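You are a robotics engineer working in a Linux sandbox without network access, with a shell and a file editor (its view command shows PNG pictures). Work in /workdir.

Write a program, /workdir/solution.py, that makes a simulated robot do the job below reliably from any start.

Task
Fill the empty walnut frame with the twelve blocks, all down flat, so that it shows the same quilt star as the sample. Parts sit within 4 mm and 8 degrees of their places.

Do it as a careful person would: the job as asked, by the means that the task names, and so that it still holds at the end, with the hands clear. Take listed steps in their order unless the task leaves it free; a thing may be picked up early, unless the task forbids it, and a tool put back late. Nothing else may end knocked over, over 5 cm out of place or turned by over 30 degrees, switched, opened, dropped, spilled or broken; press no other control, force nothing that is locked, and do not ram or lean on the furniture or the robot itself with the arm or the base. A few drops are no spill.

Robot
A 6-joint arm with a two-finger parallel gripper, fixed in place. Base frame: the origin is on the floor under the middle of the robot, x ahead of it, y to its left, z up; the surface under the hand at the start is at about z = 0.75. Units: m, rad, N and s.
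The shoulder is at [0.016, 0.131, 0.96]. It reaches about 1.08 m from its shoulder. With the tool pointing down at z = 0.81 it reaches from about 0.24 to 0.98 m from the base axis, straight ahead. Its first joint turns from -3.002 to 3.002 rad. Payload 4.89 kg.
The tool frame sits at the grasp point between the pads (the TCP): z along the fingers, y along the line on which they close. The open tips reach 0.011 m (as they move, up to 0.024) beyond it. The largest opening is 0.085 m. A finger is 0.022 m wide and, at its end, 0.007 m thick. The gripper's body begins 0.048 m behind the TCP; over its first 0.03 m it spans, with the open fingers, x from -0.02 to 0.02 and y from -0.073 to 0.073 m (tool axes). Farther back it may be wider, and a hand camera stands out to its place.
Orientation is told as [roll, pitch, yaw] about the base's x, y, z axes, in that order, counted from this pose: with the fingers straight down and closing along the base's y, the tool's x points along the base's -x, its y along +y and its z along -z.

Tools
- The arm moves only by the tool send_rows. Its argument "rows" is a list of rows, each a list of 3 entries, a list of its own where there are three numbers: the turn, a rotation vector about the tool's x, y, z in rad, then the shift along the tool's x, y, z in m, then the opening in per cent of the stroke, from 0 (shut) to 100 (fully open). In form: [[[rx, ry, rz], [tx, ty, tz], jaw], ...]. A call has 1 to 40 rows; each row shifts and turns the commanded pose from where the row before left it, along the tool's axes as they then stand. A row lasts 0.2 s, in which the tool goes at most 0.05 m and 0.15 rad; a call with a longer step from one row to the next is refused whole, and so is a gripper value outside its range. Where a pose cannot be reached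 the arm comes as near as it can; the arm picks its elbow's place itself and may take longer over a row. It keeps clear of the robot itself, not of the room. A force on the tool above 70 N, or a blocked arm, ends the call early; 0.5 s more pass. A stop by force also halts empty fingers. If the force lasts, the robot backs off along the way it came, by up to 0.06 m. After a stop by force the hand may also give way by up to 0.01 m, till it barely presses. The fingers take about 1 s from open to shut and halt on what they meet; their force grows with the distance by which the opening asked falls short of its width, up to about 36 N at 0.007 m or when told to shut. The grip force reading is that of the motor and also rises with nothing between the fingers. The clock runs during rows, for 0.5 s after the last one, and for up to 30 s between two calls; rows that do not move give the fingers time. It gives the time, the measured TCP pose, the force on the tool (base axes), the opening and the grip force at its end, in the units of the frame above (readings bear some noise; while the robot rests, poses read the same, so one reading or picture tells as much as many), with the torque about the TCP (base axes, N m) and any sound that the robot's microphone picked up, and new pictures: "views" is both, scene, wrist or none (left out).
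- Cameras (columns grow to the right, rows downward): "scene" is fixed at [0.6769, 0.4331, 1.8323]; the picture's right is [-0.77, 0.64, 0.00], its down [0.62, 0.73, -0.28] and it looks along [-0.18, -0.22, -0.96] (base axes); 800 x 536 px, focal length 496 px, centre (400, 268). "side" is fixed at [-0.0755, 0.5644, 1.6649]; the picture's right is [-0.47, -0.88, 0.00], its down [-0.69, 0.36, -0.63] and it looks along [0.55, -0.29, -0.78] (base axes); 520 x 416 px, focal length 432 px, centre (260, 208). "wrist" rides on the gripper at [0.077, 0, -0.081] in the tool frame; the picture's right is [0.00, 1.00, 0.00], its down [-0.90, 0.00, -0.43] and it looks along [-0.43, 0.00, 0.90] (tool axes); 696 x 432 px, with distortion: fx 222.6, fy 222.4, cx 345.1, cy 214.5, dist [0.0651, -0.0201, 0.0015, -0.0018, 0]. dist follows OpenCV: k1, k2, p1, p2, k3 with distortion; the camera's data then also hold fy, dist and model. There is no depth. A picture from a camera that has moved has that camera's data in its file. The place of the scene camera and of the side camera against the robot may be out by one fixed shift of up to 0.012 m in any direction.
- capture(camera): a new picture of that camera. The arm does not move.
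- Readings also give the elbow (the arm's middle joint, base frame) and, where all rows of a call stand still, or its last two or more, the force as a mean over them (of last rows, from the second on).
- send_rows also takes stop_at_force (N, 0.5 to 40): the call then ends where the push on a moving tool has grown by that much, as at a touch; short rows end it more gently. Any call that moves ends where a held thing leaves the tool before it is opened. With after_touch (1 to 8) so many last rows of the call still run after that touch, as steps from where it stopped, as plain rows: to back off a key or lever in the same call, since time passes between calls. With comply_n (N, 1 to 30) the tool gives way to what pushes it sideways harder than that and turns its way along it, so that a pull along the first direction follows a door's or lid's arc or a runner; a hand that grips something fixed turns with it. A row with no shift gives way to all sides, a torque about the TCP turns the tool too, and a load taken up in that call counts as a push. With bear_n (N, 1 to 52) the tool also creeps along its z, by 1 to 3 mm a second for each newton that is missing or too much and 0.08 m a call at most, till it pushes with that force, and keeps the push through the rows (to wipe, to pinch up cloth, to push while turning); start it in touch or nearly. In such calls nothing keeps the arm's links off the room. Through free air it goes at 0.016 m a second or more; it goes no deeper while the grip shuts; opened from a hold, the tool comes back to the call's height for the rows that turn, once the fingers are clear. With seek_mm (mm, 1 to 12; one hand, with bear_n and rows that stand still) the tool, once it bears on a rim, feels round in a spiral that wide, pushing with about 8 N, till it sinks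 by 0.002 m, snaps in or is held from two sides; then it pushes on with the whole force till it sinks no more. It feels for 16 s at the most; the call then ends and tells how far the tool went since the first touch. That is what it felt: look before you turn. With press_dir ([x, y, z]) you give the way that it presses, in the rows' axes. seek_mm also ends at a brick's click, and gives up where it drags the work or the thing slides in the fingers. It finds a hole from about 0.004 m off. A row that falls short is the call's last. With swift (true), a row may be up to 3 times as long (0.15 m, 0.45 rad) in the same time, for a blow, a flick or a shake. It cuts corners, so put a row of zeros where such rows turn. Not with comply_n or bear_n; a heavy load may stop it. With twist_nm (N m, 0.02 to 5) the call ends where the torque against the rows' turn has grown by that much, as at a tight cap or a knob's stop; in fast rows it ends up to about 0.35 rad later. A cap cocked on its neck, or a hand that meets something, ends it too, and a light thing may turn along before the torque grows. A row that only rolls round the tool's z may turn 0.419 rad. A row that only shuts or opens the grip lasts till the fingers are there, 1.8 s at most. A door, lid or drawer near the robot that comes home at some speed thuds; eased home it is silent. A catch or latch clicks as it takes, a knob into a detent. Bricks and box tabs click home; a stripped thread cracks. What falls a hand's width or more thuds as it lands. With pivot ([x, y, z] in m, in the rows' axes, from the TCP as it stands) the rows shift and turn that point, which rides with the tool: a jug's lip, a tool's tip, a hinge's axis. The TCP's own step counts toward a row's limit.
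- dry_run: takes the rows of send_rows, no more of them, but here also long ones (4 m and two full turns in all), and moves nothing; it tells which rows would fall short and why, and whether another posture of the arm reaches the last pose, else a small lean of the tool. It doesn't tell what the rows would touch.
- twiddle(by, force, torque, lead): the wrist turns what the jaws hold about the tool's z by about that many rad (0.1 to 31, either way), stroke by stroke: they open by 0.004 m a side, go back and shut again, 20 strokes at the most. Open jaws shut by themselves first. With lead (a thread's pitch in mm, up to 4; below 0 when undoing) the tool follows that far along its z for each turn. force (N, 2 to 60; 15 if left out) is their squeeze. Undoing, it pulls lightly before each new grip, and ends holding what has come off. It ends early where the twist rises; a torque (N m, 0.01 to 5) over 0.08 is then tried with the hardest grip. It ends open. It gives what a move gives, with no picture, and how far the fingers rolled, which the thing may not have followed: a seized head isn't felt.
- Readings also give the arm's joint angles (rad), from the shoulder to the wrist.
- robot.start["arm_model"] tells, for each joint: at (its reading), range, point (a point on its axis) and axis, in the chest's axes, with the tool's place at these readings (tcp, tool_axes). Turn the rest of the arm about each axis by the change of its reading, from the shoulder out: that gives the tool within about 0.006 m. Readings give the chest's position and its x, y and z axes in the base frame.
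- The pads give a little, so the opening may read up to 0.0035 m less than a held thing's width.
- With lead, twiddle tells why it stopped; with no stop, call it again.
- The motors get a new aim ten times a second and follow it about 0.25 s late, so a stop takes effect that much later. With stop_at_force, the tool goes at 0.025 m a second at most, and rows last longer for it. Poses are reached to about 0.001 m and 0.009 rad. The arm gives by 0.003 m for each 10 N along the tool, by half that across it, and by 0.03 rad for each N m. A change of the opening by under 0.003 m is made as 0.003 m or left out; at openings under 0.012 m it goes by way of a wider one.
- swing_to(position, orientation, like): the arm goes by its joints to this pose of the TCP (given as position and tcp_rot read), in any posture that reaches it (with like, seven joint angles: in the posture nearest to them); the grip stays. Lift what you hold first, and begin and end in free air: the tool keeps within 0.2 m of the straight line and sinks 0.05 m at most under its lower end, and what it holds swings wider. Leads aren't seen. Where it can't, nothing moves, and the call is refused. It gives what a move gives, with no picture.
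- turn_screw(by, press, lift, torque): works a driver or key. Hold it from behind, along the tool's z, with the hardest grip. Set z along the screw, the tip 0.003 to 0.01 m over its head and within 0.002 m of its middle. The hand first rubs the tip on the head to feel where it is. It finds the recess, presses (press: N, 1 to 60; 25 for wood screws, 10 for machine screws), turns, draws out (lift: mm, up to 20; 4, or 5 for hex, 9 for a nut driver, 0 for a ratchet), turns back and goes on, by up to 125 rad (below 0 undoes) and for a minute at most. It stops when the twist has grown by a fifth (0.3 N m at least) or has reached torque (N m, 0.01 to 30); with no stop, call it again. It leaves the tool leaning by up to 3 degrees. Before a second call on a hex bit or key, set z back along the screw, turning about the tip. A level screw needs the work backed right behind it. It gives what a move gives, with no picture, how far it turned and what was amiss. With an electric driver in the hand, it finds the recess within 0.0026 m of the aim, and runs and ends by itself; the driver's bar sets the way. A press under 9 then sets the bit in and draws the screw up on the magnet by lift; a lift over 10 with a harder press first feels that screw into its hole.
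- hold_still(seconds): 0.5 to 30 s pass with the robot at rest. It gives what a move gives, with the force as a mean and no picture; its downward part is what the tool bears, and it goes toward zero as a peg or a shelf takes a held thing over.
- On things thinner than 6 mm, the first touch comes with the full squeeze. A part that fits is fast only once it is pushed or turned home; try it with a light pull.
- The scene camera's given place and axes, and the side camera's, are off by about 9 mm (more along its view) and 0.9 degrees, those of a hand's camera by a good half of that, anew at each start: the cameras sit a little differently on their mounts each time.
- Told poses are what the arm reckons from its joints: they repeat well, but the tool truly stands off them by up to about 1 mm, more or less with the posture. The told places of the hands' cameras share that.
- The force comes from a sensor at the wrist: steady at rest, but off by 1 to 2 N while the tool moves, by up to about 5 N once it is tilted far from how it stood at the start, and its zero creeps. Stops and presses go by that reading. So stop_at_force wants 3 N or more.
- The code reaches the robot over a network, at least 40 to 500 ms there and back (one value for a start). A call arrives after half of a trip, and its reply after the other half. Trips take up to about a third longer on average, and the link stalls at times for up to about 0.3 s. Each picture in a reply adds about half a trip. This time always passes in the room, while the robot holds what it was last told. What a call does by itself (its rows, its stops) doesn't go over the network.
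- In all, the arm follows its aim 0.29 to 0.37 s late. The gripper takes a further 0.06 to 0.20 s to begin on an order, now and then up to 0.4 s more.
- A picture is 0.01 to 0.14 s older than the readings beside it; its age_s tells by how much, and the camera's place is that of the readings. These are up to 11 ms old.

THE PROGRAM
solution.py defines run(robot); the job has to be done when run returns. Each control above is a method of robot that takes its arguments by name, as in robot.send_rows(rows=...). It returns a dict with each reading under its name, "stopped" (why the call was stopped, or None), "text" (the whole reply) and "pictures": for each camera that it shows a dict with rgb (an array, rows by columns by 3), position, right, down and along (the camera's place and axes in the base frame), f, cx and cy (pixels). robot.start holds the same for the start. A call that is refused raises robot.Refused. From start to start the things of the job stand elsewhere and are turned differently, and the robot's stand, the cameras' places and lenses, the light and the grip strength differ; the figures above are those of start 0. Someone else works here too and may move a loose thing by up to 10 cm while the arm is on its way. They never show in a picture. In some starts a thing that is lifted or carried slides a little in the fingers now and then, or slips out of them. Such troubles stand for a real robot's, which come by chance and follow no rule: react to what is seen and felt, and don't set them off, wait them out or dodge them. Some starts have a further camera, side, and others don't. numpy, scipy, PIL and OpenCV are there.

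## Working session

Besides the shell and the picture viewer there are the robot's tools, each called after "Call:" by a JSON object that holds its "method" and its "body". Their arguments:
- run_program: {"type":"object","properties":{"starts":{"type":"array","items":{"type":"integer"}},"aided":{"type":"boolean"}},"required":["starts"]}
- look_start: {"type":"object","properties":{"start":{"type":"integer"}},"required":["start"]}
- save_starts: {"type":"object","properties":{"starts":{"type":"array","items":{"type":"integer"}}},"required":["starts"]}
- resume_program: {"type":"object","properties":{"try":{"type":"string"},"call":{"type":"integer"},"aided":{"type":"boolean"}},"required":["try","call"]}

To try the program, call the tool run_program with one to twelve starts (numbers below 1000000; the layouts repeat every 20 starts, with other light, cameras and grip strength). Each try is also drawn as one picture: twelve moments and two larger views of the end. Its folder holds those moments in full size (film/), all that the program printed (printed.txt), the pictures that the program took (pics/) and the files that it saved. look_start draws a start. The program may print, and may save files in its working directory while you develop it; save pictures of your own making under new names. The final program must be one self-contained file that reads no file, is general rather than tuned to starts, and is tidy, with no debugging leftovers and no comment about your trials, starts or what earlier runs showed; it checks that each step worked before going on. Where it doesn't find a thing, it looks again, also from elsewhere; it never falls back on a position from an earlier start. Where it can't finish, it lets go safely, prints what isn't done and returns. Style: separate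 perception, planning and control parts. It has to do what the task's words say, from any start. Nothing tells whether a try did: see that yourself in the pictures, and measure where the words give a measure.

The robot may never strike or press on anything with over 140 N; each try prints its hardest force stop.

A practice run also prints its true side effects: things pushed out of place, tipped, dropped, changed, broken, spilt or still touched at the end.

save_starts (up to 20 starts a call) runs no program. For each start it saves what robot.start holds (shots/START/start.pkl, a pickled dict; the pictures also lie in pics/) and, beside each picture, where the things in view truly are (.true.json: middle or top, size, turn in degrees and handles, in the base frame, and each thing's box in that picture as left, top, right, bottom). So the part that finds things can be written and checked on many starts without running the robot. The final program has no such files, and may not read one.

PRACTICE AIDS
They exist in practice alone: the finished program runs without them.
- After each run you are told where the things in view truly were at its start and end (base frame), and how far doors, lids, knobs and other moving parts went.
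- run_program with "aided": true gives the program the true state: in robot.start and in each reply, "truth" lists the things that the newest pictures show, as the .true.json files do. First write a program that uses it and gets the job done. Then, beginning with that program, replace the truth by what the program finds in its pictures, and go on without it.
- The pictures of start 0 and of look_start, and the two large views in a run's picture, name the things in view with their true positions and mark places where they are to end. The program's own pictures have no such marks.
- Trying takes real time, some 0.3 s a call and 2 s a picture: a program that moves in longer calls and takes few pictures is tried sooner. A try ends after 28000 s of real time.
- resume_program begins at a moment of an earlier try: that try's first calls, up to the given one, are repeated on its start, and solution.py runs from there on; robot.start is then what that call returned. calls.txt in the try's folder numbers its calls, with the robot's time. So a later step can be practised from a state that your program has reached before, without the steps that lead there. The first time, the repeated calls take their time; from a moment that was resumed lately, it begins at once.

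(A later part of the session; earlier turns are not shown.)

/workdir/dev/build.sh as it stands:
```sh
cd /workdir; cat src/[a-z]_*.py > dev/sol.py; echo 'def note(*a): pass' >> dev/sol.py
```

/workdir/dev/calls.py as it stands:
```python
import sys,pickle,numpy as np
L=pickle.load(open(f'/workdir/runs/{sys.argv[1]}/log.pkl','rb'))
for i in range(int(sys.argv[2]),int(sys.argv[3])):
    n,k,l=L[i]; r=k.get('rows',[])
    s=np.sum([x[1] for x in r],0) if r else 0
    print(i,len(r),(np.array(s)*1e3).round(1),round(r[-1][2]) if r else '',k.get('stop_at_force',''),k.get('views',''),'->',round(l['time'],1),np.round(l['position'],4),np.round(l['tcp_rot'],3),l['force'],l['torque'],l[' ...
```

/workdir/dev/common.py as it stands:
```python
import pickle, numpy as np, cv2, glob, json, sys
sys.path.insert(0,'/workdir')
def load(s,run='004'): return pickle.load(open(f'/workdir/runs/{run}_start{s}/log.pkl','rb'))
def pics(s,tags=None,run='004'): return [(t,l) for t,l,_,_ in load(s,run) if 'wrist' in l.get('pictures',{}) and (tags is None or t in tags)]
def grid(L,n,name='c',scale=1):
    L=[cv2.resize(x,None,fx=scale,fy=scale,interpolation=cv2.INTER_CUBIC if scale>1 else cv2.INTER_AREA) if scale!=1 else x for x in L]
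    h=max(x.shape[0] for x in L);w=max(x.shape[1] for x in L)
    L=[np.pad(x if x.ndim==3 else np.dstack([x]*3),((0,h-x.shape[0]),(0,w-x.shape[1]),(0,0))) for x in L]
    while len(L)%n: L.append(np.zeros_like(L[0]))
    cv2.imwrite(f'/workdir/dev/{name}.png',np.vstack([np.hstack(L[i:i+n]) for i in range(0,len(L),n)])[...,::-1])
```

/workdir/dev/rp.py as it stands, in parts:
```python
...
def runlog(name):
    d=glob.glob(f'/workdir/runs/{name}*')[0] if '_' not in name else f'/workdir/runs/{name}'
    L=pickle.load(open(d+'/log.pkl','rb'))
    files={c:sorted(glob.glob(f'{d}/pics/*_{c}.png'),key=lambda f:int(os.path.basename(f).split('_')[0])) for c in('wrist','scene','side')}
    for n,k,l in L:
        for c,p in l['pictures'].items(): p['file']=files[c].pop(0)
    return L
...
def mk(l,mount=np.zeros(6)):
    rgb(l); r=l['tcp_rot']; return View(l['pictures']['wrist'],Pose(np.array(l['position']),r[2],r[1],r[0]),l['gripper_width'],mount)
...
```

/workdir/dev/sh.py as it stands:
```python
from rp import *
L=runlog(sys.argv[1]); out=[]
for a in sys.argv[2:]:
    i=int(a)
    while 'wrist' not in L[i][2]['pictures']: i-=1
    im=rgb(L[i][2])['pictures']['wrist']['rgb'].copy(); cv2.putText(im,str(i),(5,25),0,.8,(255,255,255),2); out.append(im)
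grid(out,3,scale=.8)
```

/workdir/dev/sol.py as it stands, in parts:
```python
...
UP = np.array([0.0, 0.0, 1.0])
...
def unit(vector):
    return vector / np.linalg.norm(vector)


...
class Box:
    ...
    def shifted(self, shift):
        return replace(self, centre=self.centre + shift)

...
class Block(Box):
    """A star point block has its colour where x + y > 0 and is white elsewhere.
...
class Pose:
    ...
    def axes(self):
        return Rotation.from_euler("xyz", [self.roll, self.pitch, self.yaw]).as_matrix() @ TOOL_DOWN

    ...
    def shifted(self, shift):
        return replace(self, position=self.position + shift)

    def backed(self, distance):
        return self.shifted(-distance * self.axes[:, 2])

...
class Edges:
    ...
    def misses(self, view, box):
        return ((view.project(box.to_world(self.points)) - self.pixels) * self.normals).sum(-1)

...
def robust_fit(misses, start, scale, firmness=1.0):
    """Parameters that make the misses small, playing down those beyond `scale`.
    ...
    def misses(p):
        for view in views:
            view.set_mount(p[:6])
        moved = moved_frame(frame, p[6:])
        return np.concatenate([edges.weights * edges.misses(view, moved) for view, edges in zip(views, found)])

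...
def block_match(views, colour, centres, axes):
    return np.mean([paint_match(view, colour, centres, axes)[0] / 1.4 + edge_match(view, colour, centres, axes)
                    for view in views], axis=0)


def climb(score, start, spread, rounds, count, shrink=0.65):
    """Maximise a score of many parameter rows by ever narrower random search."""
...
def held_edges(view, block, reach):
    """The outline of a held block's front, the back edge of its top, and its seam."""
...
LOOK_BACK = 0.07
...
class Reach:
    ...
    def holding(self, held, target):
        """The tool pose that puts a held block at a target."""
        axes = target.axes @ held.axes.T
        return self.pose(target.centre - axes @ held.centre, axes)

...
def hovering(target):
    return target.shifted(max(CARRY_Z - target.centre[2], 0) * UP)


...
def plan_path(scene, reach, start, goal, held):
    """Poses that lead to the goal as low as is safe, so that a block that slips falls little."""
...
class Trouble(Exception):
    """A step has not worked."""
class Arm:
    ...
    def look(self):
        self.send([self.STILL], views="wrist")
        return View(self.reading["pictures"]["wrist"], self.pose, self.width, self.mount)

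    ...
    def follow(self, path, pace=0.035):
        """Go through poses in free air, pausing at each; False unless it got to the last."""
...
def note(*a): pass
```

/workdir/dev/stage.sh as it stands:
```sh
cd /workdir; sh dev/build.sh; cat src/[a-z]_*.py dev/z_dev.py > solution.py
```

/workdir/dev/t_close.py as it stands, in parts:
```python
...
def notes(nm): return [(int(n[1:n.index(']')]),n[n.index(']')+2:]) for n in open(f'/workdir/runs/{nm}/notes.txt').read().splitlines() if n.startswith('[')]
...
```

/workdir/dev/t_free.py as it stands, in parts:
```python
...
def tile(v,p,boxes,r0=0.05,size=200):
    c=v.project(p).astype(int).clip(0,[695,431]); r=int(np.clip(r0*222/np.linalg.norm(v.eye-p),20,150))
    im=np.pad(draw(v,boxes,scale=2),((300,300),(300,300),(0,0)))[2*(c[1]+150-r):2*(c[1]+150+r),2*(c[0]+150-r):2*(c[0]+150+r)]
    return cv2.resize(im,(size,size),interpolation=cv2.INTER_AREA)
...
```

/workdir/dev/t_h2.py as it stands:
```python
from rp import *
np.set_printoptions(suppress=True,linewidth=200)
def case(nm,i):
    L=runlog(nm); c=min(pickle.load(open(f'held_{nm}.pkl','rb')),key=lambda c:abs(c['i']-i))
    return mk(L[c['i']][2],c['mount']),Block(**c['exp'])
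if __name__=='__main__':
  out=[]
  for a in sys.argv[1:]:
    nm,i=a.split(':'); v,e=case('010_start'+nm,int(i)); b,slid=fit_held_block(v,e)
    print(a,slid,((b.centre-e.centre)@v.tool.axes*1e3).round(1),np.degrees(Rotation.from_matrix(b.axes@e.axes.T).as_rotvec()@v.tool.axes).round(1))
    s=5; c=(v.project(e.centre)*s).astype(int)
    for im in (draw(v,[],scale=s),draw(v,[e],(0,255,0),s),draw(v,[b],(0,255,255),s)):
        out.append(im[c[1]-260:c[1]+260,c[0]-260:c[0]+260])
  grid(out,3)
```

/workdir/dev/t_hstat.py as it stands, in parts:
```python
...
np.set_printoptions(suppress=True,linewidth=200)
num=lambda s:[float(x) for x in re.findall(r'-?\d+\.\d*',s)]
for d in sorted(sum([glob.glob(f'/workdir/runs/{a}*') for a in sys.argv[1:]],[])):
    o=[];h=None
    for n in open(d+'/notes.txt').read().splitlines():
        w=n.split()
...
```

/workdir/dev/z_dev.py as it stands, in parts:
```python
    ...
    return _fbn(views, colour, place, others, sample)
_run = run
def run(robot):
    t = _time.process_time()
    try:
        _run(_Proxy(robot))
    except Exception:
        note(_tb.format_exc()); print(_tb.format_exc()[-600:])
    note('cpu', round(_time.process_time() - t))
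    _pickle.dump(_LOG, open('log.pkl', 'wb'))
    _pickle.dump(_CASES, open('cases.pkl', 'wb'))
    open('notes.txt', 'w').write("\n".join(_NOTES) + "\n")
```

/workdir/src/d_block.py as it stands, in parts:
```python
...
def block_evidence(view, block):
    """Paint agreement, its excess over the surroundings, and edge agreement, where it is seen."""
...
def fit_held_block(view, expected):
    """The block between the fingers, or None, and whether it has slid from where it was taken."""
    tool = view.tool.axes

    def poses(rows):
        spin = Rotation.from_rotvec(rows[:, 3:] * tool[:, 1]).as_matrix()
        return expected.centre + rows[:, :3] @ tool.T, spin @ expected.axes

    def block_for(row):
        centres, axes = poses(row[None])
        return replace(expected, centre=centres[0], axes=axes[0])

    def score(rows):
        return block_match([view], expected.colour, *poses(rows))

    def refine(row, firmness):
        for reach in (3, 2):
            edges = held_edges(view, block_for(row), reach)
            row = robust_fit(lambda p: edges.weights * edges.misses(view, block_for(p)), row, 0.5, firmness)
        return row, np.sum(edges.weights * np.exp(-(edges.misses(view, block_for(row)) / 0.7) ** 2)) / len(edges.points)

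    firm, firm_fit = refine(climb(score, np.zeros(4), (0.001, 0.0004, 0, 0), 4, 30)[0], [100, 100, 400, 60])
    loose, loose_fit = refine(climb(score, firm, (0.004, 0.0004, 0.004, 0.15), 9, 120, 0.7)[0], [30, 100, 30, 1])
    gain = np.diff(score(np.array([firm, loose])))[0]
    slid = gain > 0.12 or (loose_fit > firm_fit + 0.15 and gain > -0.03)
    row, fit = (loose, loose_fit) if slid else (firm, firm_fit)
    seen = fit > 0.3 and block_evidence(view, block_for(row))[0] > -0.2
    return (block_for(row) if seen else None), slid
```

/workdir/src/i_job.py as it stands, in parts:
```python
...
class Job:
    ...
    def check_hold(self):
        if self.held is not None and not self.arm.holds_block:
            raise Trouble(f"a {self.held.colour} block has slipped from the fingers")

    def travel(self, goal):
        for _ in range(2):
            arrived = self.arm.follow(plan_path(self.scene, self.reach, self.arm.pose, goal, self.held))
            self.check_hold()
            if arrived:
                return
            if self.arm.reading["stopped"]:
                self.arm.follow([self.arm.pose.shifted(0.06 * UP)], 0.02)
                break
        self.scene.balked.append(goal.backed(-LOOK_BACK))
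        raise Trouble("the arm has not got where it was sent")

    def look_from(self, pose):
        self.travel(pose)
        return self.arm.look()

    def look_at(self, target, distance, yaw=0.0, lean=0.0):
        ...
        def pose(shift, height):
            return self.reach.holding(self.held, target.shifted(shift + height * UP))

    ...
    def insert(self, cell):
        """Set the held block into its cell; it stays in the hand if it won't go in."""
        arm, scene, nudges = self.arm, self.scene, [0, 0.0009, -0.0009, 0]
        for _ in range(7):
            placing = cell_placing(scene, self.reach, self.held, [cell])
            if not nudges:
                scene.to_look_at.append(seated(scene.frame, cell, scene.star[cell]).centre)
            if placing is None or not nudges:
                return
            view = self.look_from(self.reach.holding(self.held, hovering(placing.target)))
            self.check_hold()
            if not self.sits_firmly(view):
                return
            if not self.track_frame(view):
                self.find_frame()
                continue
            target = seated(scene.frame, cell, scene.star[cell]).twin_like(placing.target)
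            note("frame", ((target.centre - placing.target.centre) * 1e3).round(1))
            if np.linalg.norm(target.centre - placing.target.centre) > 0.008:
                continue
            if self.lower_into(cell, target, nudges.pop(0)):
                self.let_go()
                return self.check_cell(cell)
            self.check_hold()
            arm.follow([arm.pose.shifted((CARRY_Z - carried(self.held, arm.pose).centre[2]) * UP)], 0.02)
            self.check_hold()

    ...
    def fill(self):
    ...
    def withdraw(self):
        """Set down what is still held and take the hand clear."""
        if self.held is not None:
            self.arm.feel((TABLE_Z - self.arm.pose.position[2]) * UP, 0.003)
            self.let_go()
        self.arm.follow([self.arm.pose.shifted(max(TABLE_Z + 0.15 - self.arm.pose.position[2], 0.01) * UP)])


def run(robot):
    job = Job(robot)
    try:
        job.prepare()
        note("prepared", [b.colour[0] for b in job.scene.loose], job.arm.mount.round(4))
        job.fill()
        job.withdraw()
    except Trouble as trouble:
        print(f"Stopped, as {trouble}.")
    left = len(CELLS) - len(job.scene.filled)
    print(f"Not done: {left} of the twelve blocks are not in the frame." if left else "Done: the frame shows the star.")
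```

```bash
cd /workdir/dev && python3 - <<'E'
s=open('z_dev.py').read()
s=s.replace("_run = run\n","""_HELD = []
_fhb = fit_held_block
def fit_held_block(view, expected):
    _HELD.append(dict(i=len(_LOG) - 1, exp=dict(vars(expected)), mount=np.r_[(view.eye - view.told_eye) @ view.told_axes, Rotation.from_matrix(view.told_axes.T @ view.axes).as_rotvec()]))
    return _fhb(view, expected)
_run = run
""").replace("    open('notes.txt'","    _pickle.dump(_HELD, open('held.pkl', 'wb'))\n    open('notes.txt'")
open('z_dev.py','w').write(s)
E
for s in 41 46 47 48 49 50; do mv held_010_start$s.pkl ../runs/010_start$s/held.pkl; done
sed -i "s#open(f'held_{nm}.pkl'#open(f'../runs/{nm}/held.pkl'#" t_h2.py
cat > t_h3.py <<'E'
from rp import *
import re
np.set_printoptions(suppress=True,linewidth=200)
num=lambda s:[float(x) for x in re.findall(r'-?\d+\.\d*',s)]
def cases(pats):
  for d in sorted(sum([glob.glob(f'/workdir/runs/{a}*') for a in pats],[])):
    nm=os.path.basename(d); L=runlog(nm); C={c['i']+1:c for c in pickle.load(open(d+'/held.pkl','rb'))}
    h=None
    for n in open(d+'/notes.txt').read().splitlines():
        w=n.split()
        if len(w)<2 or n[0]!='[': continue
        i=int(w[0][1:-1])
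        if w[1]=='plan': h=None
        if w[1]=='held' and 'None' not in n and h is None: h=num(n.split(']',1)[1]); c=C[i]
        if w[1] in('floor','laid') and h and h!='x':
            f=num(n.split('[')[2 if w[1]=='floor' else 3].split(']')[0]); v=mk(L[c['i']][2],c['mount'])
            true=h[2]+f[2] if w[1]=='floor' else np.nan
            yield nm[9:]+':%d'%c['i'],v,Block(**c['exp']),true,h; h='x'
if __name__=='__main__':
  for tag,v,e,true,h in cases(sys.argv[1:]):
    y=v.tool.axes[:,1]; down=unit(y*y[2]-UP); B=np.column_stack([np.cross(y,down),y,down])
    def bf(r): return replace(e,centre=e.centre+B@r[:3])
    def score(rows): return block_match([v],e.colour,e.centre+rows@B.T,np.tile(e.axes,(len(rows),1,1)))
    def refine(row,firm):
        for reach in(3,2):
            E=held_edges(v,bf(row),reach); row=robust_fit(lambda p:E.weights*E.misses(v,bf(p)),row,0.5,firm)
        return row,np.sum(E.weights*np.exp(-(E.misses(v,bf(row))/0.7)**2))/len(E.points)
    s0=climb(score,np.zeros(3),(0.002,0.0004,0),5,30)[0]; a,fa=refine(s0,[50,100,1e5])
    s1=climb(score,a,(0.002,0.0003,0.003),6,50)[0]; b,fb=refine(s1,[50,100,50])
    print(tag,e.colour[0],'lean',round(np.degrees(np.arccos(min(1,-v.tool.axes[2,2])))),'true %.1f'%true,'old',h,'| fix',(a*1e3).round(1),round(fa,2),'| free',(b*1e3).round(1),round(fb,2),'climb',(s1*1e3).round(1), '***' if true>1 else '')
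E
python3 t_h3.py 010
```

```text
41:34 y lean 0 true 0.1 old [-1.4, -1.3, 0.0] | fix [-1.4 -1.3  0. ] 0.8 | free [-1.4 -1.3  0.1] 0.8 climb [-0.7 -1.5  0.3] 
41:54 y lean 0 true 0.0 old [-0.1, 0.5, -0.1] | fix [-0.2  0.4 -0. ] 0.69 | free [-0.1  0.9 -0.1] 0.69 climb [-0.3  1.5  1.1] 
41:73 y lean 0 true 0.4 old [-0.3, -1.1, -0.6] | fix [-0.7 -0.5 -0. ] 0.75 | free [-0.3 -0.7 -0.7] 0.74 climb [ 0.  -0.1 -0. ] 
41:93 r lean 0 true 0.1 old [-0.3, 0.4, 0.1] | fix [-0.2  0.4  0. ] 0.8 | free [-0.3  0.4  0.1] 0.8 climb [ 0.2 -0.   0.4] 
41:111 r lean 0 true 0.3 old [0.0, -0.6, -1.1] | fix [-0.6 -1.  -0. ] 0.7 | free [ 0.1 -0.6 -1.2] 0.76 climb [ 1.  -1.7 -1.1] 
41:130 r lean 0 true 0.0 old [-1.3, -0.9, -0.4] | fix [-1.5 -1.  -0. ] 0.83 | free [-1.3 -0.9 -0.4] 0.82 climb [-1.1 -1.5  0.4] 
41:177 y lean 0 true 0.1 old [0.2, -0.5, -0.5] | fix [-0.1 -0.4 -0. ] 0.73 | free [ 0.3 -0.5 -0.6] 0.7 climb [ 0.2 -0.3  0.8] 
41:197 t lean 0 true 0.2 old [0.0, 0.5, -0.7] | fix [-0.5  0.5 -0. ] 0.78 | free [ 0.   0.5 -0.8] 0.86 climb [ 0.7  0.3 -1.2] 
41:215 t lean 0 true 0.2 old [0.9, -0.2, -0.1] | fix [ 0.8 -0.2 -0. ] 0.84 | free [ 0.9 -0.3 -0.1] 0.84 climb [0.4 0.7 1.6] 
41:234 r lean 0 true 0.2 old [0.7, -0.6, -0.8] | fix [ 0.1 -0.6 -0. ] 0.74 | free [ 0.7 -0.6 -0.8] 0.8 climb [ 2.2 -1.3 -1.9] 
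41:252 t lean 0 true 0.0 old [1.3, 0.9, -0.8] | fix [ 0.8  1.  -0. ] 0.79 | free [ 1.4  0.8 -0.9] 0.83 climb [ 1.8  1.7 -0.3] 
41:292 t lean 0 true 0.6 old [2.9, -1.0, -1.2] | fix [ 2.2 -0.9 -0. ] 0.71 | free [ 3.  -1.  -1.2] 0.86 climb [ 4.7 -0.8 -2.6] 
46:33 y lean 0 true -0.2 old [0.4, 0.8, -0.5] | fix [ 0.   0.6 -0. ] 0.81 | free [ 0.4  0.9 -0.6] 0.82 climb [ 0.7  1.5 -0.2] 
46:52 y lean 0 true 0.2 old [-6.9, -1.3, -0.1] | fix [-6.9 -1.3 -0. ] 0.67 | free [-6.9 -1.3 -0.1] 0.68 climb [-6.7 -0.8  0.9] 
46:71 y lean 0 true 0.0 old [-0.6, 0.9, -0.9] | fix [-1.2  0.5 -0. ] 0.77 | free [-0.5  0.9 -1. ] 0.87 climb [-1.   1.6  0.1] 
46:93 t lean 0 true 0.1 old [0.1, 0.3, -0.2] | fix [-0.   0.3 -0. ] 0.86 | free [ 0.1  0.3 -0.2] 0.86 climb [0.1 1.1 1. ] 
46:113 t lean 0 true 0.3 old [-0.7, 0.1, -0.4] | fix [-1.   0.1 -0. ] 0.82 | free [-0.6  0.1 -0.5] 0.84 climb [-0.5  0.7  0.2] 
46:133 r lean 0 true 0.1 old [0.2, -1.0, -0.5] | fix [-0.2 -1.1 -0. ] 0.87 | free [ 0.2 -1.  -0.5] 0.91 climb [-0.  -1.6  0.5] 
46:151 r lean 0 true -0.1 old [-1.2, 0.2, -0.2] | fix [-1.3  0.2 -0. ] 0.8 | free [-1.2  0.2 -0.2] 0.8 climb [-0.7  0.4 -0.3] 
46:169 r lean 0 true 0.3 old [-0.4, 0.0, -0.2] | fix [-0.6  0.1 -0. ] 0.82 | free [-0.5  0.1 -0.2] 0.82 climb [-0.5 -0.5  0.5] 
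46:190 r lean 0 true 0.1 old [-0.1, 0.8, -0.4] | fix [-0.4  0.8 -0. ] 0.84 | free [-0.   0.8 -0.4] 0.85 climb [ 0.6  0.6 -0.4] 
46:209 t lean 20 true 0.4 old [1.3, 0.5, -1.2] | fix [ 0.5  0.6 -0. ] 0.77 | free [ 0.8  0.5 -1.6] 0.98 climb [0.4 0.4 0.2] 
46:227 y lean 0 true -0.7 old [-1.6, -0.6, -1.2] | fix [-2.5 -1.  -0. ] 0.69 | free [-1.4 -0.4 -1.5] 0.71 climb [-0.1 -0.9 -2.2] 
46:250 t lean 20 true 0.2 old [-0.3, -1.4, 0.5] | fix [ 0.  -1.3  0. ] 0.79 | free [-0.6 -1.4  0.4] 0.85 climb [ 0.8 -0.5  0.1] 
47:34 y lean 0 true 0.0 old [0.2, 0.1, -0.8] | fix [-0.4 -0.3 -0. ] 0.78 | free [ 0.2  0.1 -0.9] 0.85 climb [-0.1 -0.5  0.3] 
47:54 y lean 0 true -0.1 old [-0.3, -0.1, -0.7] | fix [-0.8 -0.4 -0. ] 0.78 | free [-0.2 -0.  -0.9] 0.81 climb [ 0.3 -0.  -0.4] 
47:74 y lean 0 true 0.0 old [-0.8, -0.6, -0.2] | fix [-1.  -0.7 -0. ] 0.82 | free [-0.8 -0.6 -0.2] 0.8 climb [-0.4 -1.   0.2] 
47:94 y lean 0 true 0.1 old [-0.9, 0.1, -0.2] | fix [-1.   0.1 -0. ] 0.81 | free [-0.8  0.4 -0.3] 0.78 climb [-0.   0.6 -0.3] 
47:126 r lean 0 true 2.4 old [1.7, 0.1, 1.7] | fix [3.1 0.3 0. ] 0.59 | free [1.6 0.1 2. ] 0.86 climb [2.4 0.1 1.3] ***
47:144 r lean 0 true 0.0 old [-0.7, 0.4, 0.2] | fix [-0.5  0.4  0. ] 0.83 | free [-0.7  0.4  0.2] 0.83 climb [-0.5 -0.3  1.1] 
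47:162 r lean 0 true 0.0 old [0.2, 0.5, -0.4] | fix [-0.1  0.5 -0. ] 0.86 | free [ 0.2  0.5 -0.4] 0.87 climb [ 1.5  0.4 -1.5] 
47:181 t lean 0 true 0.1 old [0.7, -0.0, -0.5] | fix [ 0.4  0.1 -0. ] 0.81 | free [ 0.8 -0.  -0.6] 0.84 climb [ 1.2  0.4 -0.4] 
47:201 r lean 1 true 0.1 old [0.1, 0.1, -0.7] | fix [-0.4 -0.1 -0. ] 0.84 | free [ 0.1  0.1 -0.8] 0.89 climb [-0.7 -0.8  1.4] 
47:223 t lean 0 true 0.4 old [0.7, 0.3, -0.4] | fix [ 0.5  0.4 -0. ] 0.81 | free [ 0.8  0.3 -0.5] 0.82 climb [0.3 1.4 1.5] 
47:242 t lean 0 true 0.2 old [-0.4, -0.1, 0.1] | fix [-0.4 -0.1  0. ] 0.84 | free [-0.4 -0.   0.1] 0.84 climb [-0.   0.2  0.5] 
47:280 t lean 0 true 0.0 old [0.1, 0.3, -0.5] | fix [-0.3  0.2 -0. ] 0.83 | free [ 0.1  0.3 -0.6] 0.86 climb [ 1.7  0.6 -1.9] 
48:37 y lean 0 true 0.1 old [-0.8, 0.4, -0.6] | fix [-1.2  0.6 -0. ] 0.77 | free [-0.7  0.3 -0.6] 0.78 climb [-0.   1.  -0.6] 
48:56 y lean 0 true 0.0 old [-0.6, -0.5, -0.8] | fix [-1.2  0.  -0. ] 0.71 | free [-0.5 -0.3 -1. ] 0.75 climb [-1.   0.8  0.3] 
48:75 y lean 0 true 4.2 old [-0.8, -0.3, -0.2] | fix [-0.9 -0.2 -0. ] 0.82 | free [-0.8 -0.3 -0.2] 0.81 climb [-0.4  0.5  0.3] ***
48:108 r lean 0 true 0.0 old [-0.6, -0.4, -0.2] | fix [-0.7 -0.4 -0. ] 0.82 | free [-0.6 -0.3 -0.2] 0.82 climb [-0.7 -0.9  0.9] 
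48:128 t lean 0 true 5.3 old [0.2, 0.1, 4.2] | fix [ 2.8 -0.6  0. ] 0.35 | free [-0.3  0.1  4.8] 0.86 climb [ 0.  -0.1  5.2] ***
48:147 t lean 0 true 0.2 old [-0.2, -0.8, -0.4] | fix [-0.5 -0.7 -0. ] 0.8 | free [-0.2 -0.8 -0.4] 0.8 climb [ 0.6  0.2 -0.4] 
48:166 t lean 0 true 1.6 old [0.2, -0.9, 1.0] | fix [ 1.1 -0.7  0. ] 0.71 | free [ 0.1 -0.9  1.1] 0.86 climb [ 2.2 -0.5 -0.6] ***
48:184 r lean 0 true 0.0 old [-0.6, -0.4, -0.5] | fix [-0.9 -0.5 -0. ] 0.75 | free [-0.4 -0.3 -0.8] 0.7 climb [-0.3 -1.4 -0.1] 
48:203 r lean 0 true 0.0 old [-0.7, 0.5, -0.2] | fix [-0.8  0.5 -0. ] 0.83 | free [-0.7  0.5 -0.2] 0.84 climb [ 0.4  1.1 -0.5] 
48:228 r lean 20 true 0.7 old [-1.8, -0.1, 0.6] | fix [-1.9 -0.1  0. ] 0.83 | free [-2.1 -0.1  0.1] 0.84 climb [-1.   0.1  0. ] 
48:260 y lean 0 true nan old [1.8, -0.5, -2.6] | fix [ 0.2 -0.8 -0. ] 0.79 | free [ 0.5 -0.7 -0.4] 0.76 climb [ 0.5 -1.5  0.6] 
48:275 y lean 0 true -0.1 old [-0.2, -1.1, -0.4] | fix [-0.6 -0.3 -0. ] 0.79 | free [-0.2 -0.5 -0.5] 0.78 climb [0.2 0.1 0. ] 
48:295 t lean 0 true -0.3 old [1.1, -0.2, -0.8] | fix [ 0.6 -0.  -0. ] 0.79 | free [ 1.2 -0.2 -0.8] 0.84 climb [ 1.7  0.6 -0.5] 
49:33 y lean 0 true 0.3 old [0.0, -0.1, -0.4] | fix [-0.3 -0.3 -0. ] 0.7 | free [ 0.1 -0.  -0.5] 0.69 climb [ 1.1 -0.1 -0.9] 
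49:68 y lean 0 true 0.2 old [-0.8, 0.2, 0.0] | fix [-0.7  0.2  0. ] 0.79 | free [-0.7  0.4 -0. ] 0.78 climb [ 0.5  0.5 -0.7] 
49:86 y lean 0 true 0.1 old [-0.3, -0.0, -0.4] | fix [-0.5 -0.2 -0. ] 0.76 | free [-0.2 -0.  -0.4] 0.75 climb [-0.5 -0.7  0.6] 
49:106 y lean 10 true 0.6 old [-1.0, -0.4, 0.8] | fix [-0.6  0.2  0. ] 0.65 | free [-1.3  0.4  0.7] 0.8 climb [-0.7  1.   0.8] 
49:125 t lean 0 true 0.0 old [-0.1, -0.2, -0.2] | fix [-0.2 -0.2 -0. ] 0.84 | free [-0.1 -0.2 -0.2] 0.85 climb [ 0.6  0.4 -0.1] 
49:159 t lean 0 true 0.6 old [0.5, -0.4, -0.0] | fix [ 0.4 -0.4 -0. ] 0.86 | free [ 0.5 -0.3 -0. ] 0.86 climb [1.  0.2 0.2] 
49:180 r lean 0 true 0.0 old [-0.3, 0.4, -0.8] | fix [-0.9  0.3 -0. ] 0.77 | free [-0.2  0.4 -0.8] 0.85 climb [ 0.3  0.1 -0.6] 
49:199 t lean 0 true 6.6 old [0.8, 0.2, 2.7] | fix [ 2.7 -0.1  0. ] 0.44 | free [0.5 0.3 3.1] 0.84 climb [0.4 0.8 4.1] ***
49:229 t lean 0 true 0.0 old [-0.2, -0.7, -0.3] | fix [-0.4 -0.7 -0. ] 0.84 | free [-0.2 -0.7 -0.3] 0.84 climb [ 1.  -0.3 -1. ] 
49:247 r lean 0 true 0.0 old [-0.5, -0.0, -0.1] | fix [-0.5  0.  -0. ] 0.83 | free [-0.5  0.  -0. ] 0.82 climb [-0.2  0.4 -0.2] 
49:266 r lean 20 true nan old [1.9, -0.2, -2.2] | fix [ 0.6 -0.6 -0. ] 0.68 | free [ 1.1 -0.2 -2.8] 0.95 climb [ 1.  -1.  -0.4] 
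49:289 r lean 0 true -0.1 old [-1.3, -0.3, -0.0] | fix [-1.3 -0.4 -0. ] 0.83 | free [-1.3 -0.4 -0. ] 0.83 climb [-1.9 -1.3  2. ] 
49:308 r lean 10 true -0.4 old [-1.2, 0.3, -0.2] | fix [-1.5 -0.1 -0. ] 0.78 | free [-1.3  0.  -0.2] 0.77 climb [-1.4 -0.6  0.6] 
50:66 y lean 0 true -0.3 old [-0.7, 0.3, -1.1] | fix [-1.4 -0.  -0. ] 0.7 | free [-0.5  0.4 -1.3] 0.79 climb [ 0.1  0.5 -0.9] 
50:85 y lean 0 true 0.1 old [-1.3, -0.0, -0.6] | fix [-1.7  0.2 -0. ] 0.78 | free [-1.2 -0.1 -0.7] 0.79 climb [-0.6  0.8 -0.7] 
50:103 y lean 0 true 0.0 old [0.3, 0.3, -0.6] | fix [-0.2  0.1 -0. ] 0.81 | free [ 0.3  0.4 -0.7] 0.83 climb [ 1.2  0.4 -0.8] 
50:129 y lean 0 true 0.0 old [-0.5, -0.1, -0.8] | fix [-1.   0.1 -0. ] 0.72 | free [-0.4 -0.1 -0.9] 0.74 climb [-0.2  0.5 -0.4] 
50:148 t lean 0 true 0.1 old [0.3, 0.6, -0.3] | fix [ 0.   0.6 -0. ] 0.82 | free [ 0.3  0.5 -0.3] 0.83 climb [0.5 1.4 0.4] 
50:166 t lean 0 true 0.3 old [-0.1, 0.7, -0.1] | fix [-0.2  0.7 -0. ] 0.81 | free [-0.1  0.7 -0.1] 0.81 climb [0.5 1.7 0.1] 
50:184 t lean 0 true 0.2 old [0.2, -0.1, -0.4] | fix [-0.1  0.  -0. ] 0.83 | free [ 0.3 -0.1 -0.5] 0.84 climb [-0.2  0.9  1. ] 
50:202 r lean 0 true -0.1 old [1.1, 0.7, -0.5] | fix [ 0.7  0.8 -0. ] 0.83 | free [ 1.1  0.7 -0.5] 0.85 climb [ 1.2  1.3 -0.5] 
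50:221 r lean 0 true 0.3 old [-1.3, 0.8, -0.1] | fix [-1.3  0.7 -0. ] 0.8 | free [-1.3  0.8 -0.1] 0.8 climb [-1.1  0.4  0.7] 
50:239 r lean 0 true -0.1 old [-0.3, 0.1, -0.5] | fix [-0.6  0.1 -0. ] 0.81 | free [-0.3  0.2 -0.5] 0.82 climb [ 0.7 -0.3 -0.7] 
50:259 r lean 0 true 0.3 old [-0.2, 1.3, -0.5] | fix [-0.6  1.4 -0. ] 0.84 | free [-0.2  1.4 -0.5] 0.86 climb [ 1.1  1.6 -1.5] 
50:277 t lean 10 true -0.2 old [-0.4, 0.3, 0.1] | fix [-0.4  0.2 -0. ] 0.87 | free [-0.4  0.2 -0. ] 0.87 climb [ 1.9  0.7 -1.3] 
```

```bash
cd /workdir/dev && grep -n "plan" ../runs/010_start46/notes.txt; python3 sh.py 010_start46 16 18 201 211 219 229; python3 calls.py 010_start46 216 228
```

```text
3:[24] plan yellow [0.74  0.5   0.761] (-1.5, -1.5) [-1.    0.    0.05  0.11]
11:[42] plan yellow [0.639 0.524 0.761] (-1.5, 1.5) [2.33 0.   0.05 0.11]
19:[61] plan yellow [0.73  0.194 0.761] (1.5, -1.5) [-1.31  0.    0.05  0.11]
27:[84] plan teal [0.605 0.191 0.761] (-1.5, -0.5) [0.1  0.   0.05 0.11]
35:[102] plan teal [0.546 0.597 0.761] (0.5, -1.5) [1.38 0.   0.05 0.11]
43:[124] plan red [0.663 0.004 0.761] (-1.5, 0.5) [1.16 0.   0.05 0.11]
51:[142] plan red [0.557 0.697 0.761] (0.5, 1.5) [-0.9   0.    0.05  0.11]
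59:[160] plan red [0.617 0.12  0.761] (-0.5, -1.5) [-0.44  0.    0.05  0.21]
67:[180] plan red [0.747 0.014 0.761] (1.5, -0.5) [-0.23  0.    0.05  0.11]
75:[199] plan teal [0.743 0.346 0.761] (-0.5, 1.5) [1.43 0.35 0.05 0.12]
83:[218] plan yellow [0.786 0.286 0.761] (1.5, 1.5) [1.39 0.   0.05 0.11]
92:[236] plan teal [0.731 0.674 0.761] (1.5, 0.5) [-0.29  0.35  0.05  0.11]
95:[242] plan teal [0.731 0.674 0.761] (1.5, 0.5) [-0.31  0.35  0.05  0.11]
216 5 [ -0.   0. -70.] 56   -> 473.9 [0.5542 0.4273 0.8643] [3.000e-03 3.490e-01 3.142e+00] [1.1, -1.0, -1.4] [0.14, 0.08, 0.03] 0.0485 0.1  
217 1 [0. 0. 0.] 56  wrist -> 475.0 [0.5543 0.4273 0.8642] [3.000e-03 3.490e-01 3.142e+00] [1.2, -1.3, -1.3] [0.16, 0.1, 0.04] 0.0485 0.1  
218 1 [0. 0. 0.] 56   -> 478.2 [0.5543 0.4273 0.8642] [3.000e-03 3.490e-01 3.142e+00] [1.1, -1.0, -1.6] [0.14, 0.08, 0.04] 0.0485 0.1  
219 18 [221.5 -64.8  55.5] 56   -> 482.7 [0.7855 0.2859 0.8531] [-0.002 -0.005  1.393] [1.6, -0.7, -1.0] [0.09, 0.21, -0.01] 0.0485 0.1  
220 1 [0. 0. 0.] 56  wrist -> 483.8 [0.7855 0.2859 0.8528] [-0.002 -0.005  1.395] [1.5, -0.4, -1.2] [0.06, 0.22, 0.0] 0.0485 0.1  
221 9 [-0.3  1.3 44.1] 56 4.0  -> 486.9 [0.7845 0.2858 0.8087] [-0.002 -0.005  1.395] [1.9, -0.7, -0.9] [0.11, 0.25, 0.01] 0.0485 0.1  
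222 9 [ 0.1  0.  25. ] 56 4.0  -> 489.6 [0.7845 0.2861 0.7838] [-0.002 -0.005  1.395] [1.7, -0.5, -0.1] [0.07, 0.24, 0.02] 0.0485 0.0  
223 1 [0. 0. 0.] 25   -> 491.1 [0.7845 0.2861 0.7838] [-0.002 -0.005  1.395] [1.6, -0.4, -0.2] [0.08, 0.25, 0.01] 0.0345 21.1  
224 2 [-0. -0. -4.] 25   -> 492.5 [0.7844 0.286  0.7876] [-0.002 -0.005  1.395] [1.4, -0.7, -1.3] [0.09, 0.2, 0.01] 0.0345 20.7  
225 13 [ 27.1  44.3 -37.4] 25 4.0  -> 496.0 [0.7363 0.2676 0.8251] [-0.002 -0.005  1.395] [1.7, -0.7, -0.8] [0.11, 0.25, -0.01] 0.0345 21.0  
226 12 [-46.8 158.1   0.4] 25   -> 499.4 [0.6549 0.4268 0.8252] [ 0.004  0.006 -0.005] [1.7, -1.2, -1.4] [0.17, 0.26, -0.01] 0.0345 21.3  
227 1 [0. 0. 0.] 25  wrist -> 500.5 [0.6547 0.4269 0.8249] [ 0.004  0.006 -0.003] [1.7, -1.1, -1.2] [0.15, 0.25, -0.01] 0.0345 20.5  
```

View /workdir/dev/c.png

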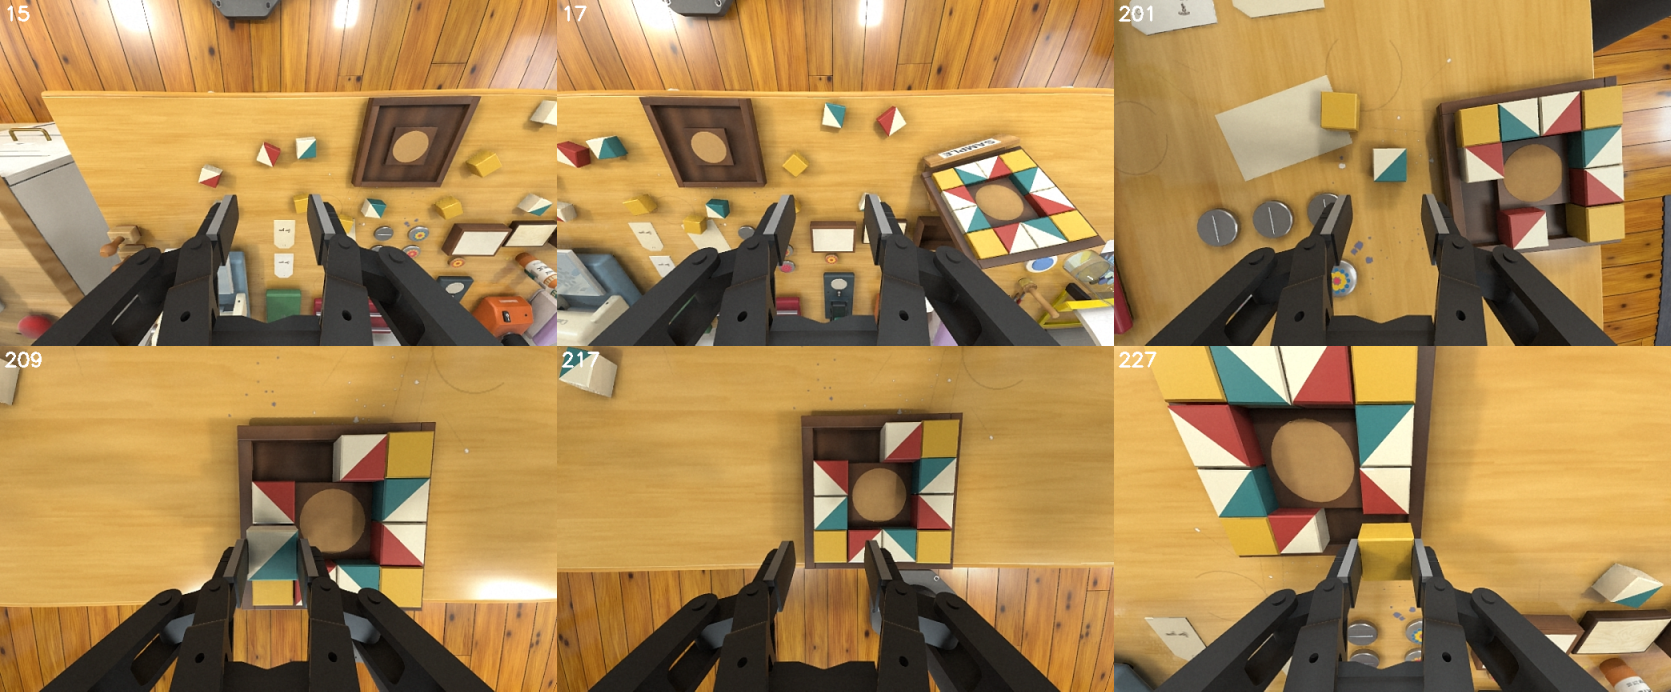

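```bash
cd /workdir && cat dev/ed.py && python3 - <<'E'
import sys; sys.path.insert(0,'dev')
def sub(f,a,b):
    s=open('src/'+f).read(); assert s.count(a)==1,(f,a,s.count(a)); open('src/'+f,'w').write(s.replace(a,b))
sub('d_block.py','''    seen = fit > 0.3 and block_evidence(view, block_for(row))[0] > -0.2
    return (block_for(row) if seen else None), slid
''','''    block = block_for(row)
    if fit < 0.3 or block_evidence(view, block)[0] < -0.2:
        return None, slid
    # A block never slides upwards: one that seems higher only looks larger than it is.
    sight = block.centre - view.eye
    return block.shifted(sight * min(expected.centre[2] - block.centre[2], 0) / sight[2]), slid
''')
sub('i_job.py','''    def travel(self, goal):
        for _ in range(2):
            arrived = self.arm.follow(plan_path(self.scene, self.reach, self.arm.pose, goal, self.held))
            self.check_hold()
            if arrived:
                return
            if self.arm.reading["stopped"]:
                self.arm.follow([self.arm.pose.shifted(0.06 * UP)], 0.02)
                break
        self.scene.balked.append(goal.backed(-LOOK_BACK))
        raise Trouble("the arm has not got where it was sent")

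    def look_from(self, pose):
        self.travel(pose)
        return self.arm.look()
''','''    def head_for(self, goal):
        """Go to a pose round what is in the way; False if the arm doesn't get there."""
        for _ in range(2):
            arrived = self.arm.follow(plan_path(self.scene, self.reach, self.arm.pose, goal, self.held))
            self.check_hold()
            if arrived:
                return True
            if self.arm.reading["stopped"]:
                self.arm.follow([self.arm.pose.shifted(0.06 * UP)], 0.02)
                break
        note("not there", self.arm.reading["stopped"], goal)
        return False

    def travel(self, goal):
        if not self.head_for(goal):
            self.scene.balked.append(goal.backed(-LOOK_BACK))
            raise Trouble("the arm has not got where it was sent")

    def look_from(self, pose):
        """A view from that pose, or from as near to it as the arm gets."""
        self.head_for(pose)
        return self.arm.look()
''')
sub('i_job.py','''            view = self.look_from(self.reach.holding(self.held, hovering(placing.target)))
''','''            self.travel(self.reach.holding(self.held, hovering(placing.target)))
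            view = arm.look()
''')
sub('i_job.py','''        job.fill()
        job.withdraw()
    except Trouble as trouble:
        print(f"Stopped, as {trouble}.")
''','''        job.fill()
    except Trouble as trouble:
        print(f"Stopped, as {trouble}.")
    job.withdraw()
''')
E
sh dev/stage.sh
```

```text
def sub(p,*pairs):
    p='/workdir/'+p
    s=open(p).read()
    for a,b in pairs:
        assert s.count(a)==1,(p,a,s.count(a))
        s=s.replace(a,b)
    open(p,'w').write(s)
def between(p,a,b,new):
    p='/workdir/'+p
    s=open(p).read(); i=s.index(a); j=s.index(b,i) if b else len(s)
    open(p,'w').write(s[:i]+new+s[j:])
```

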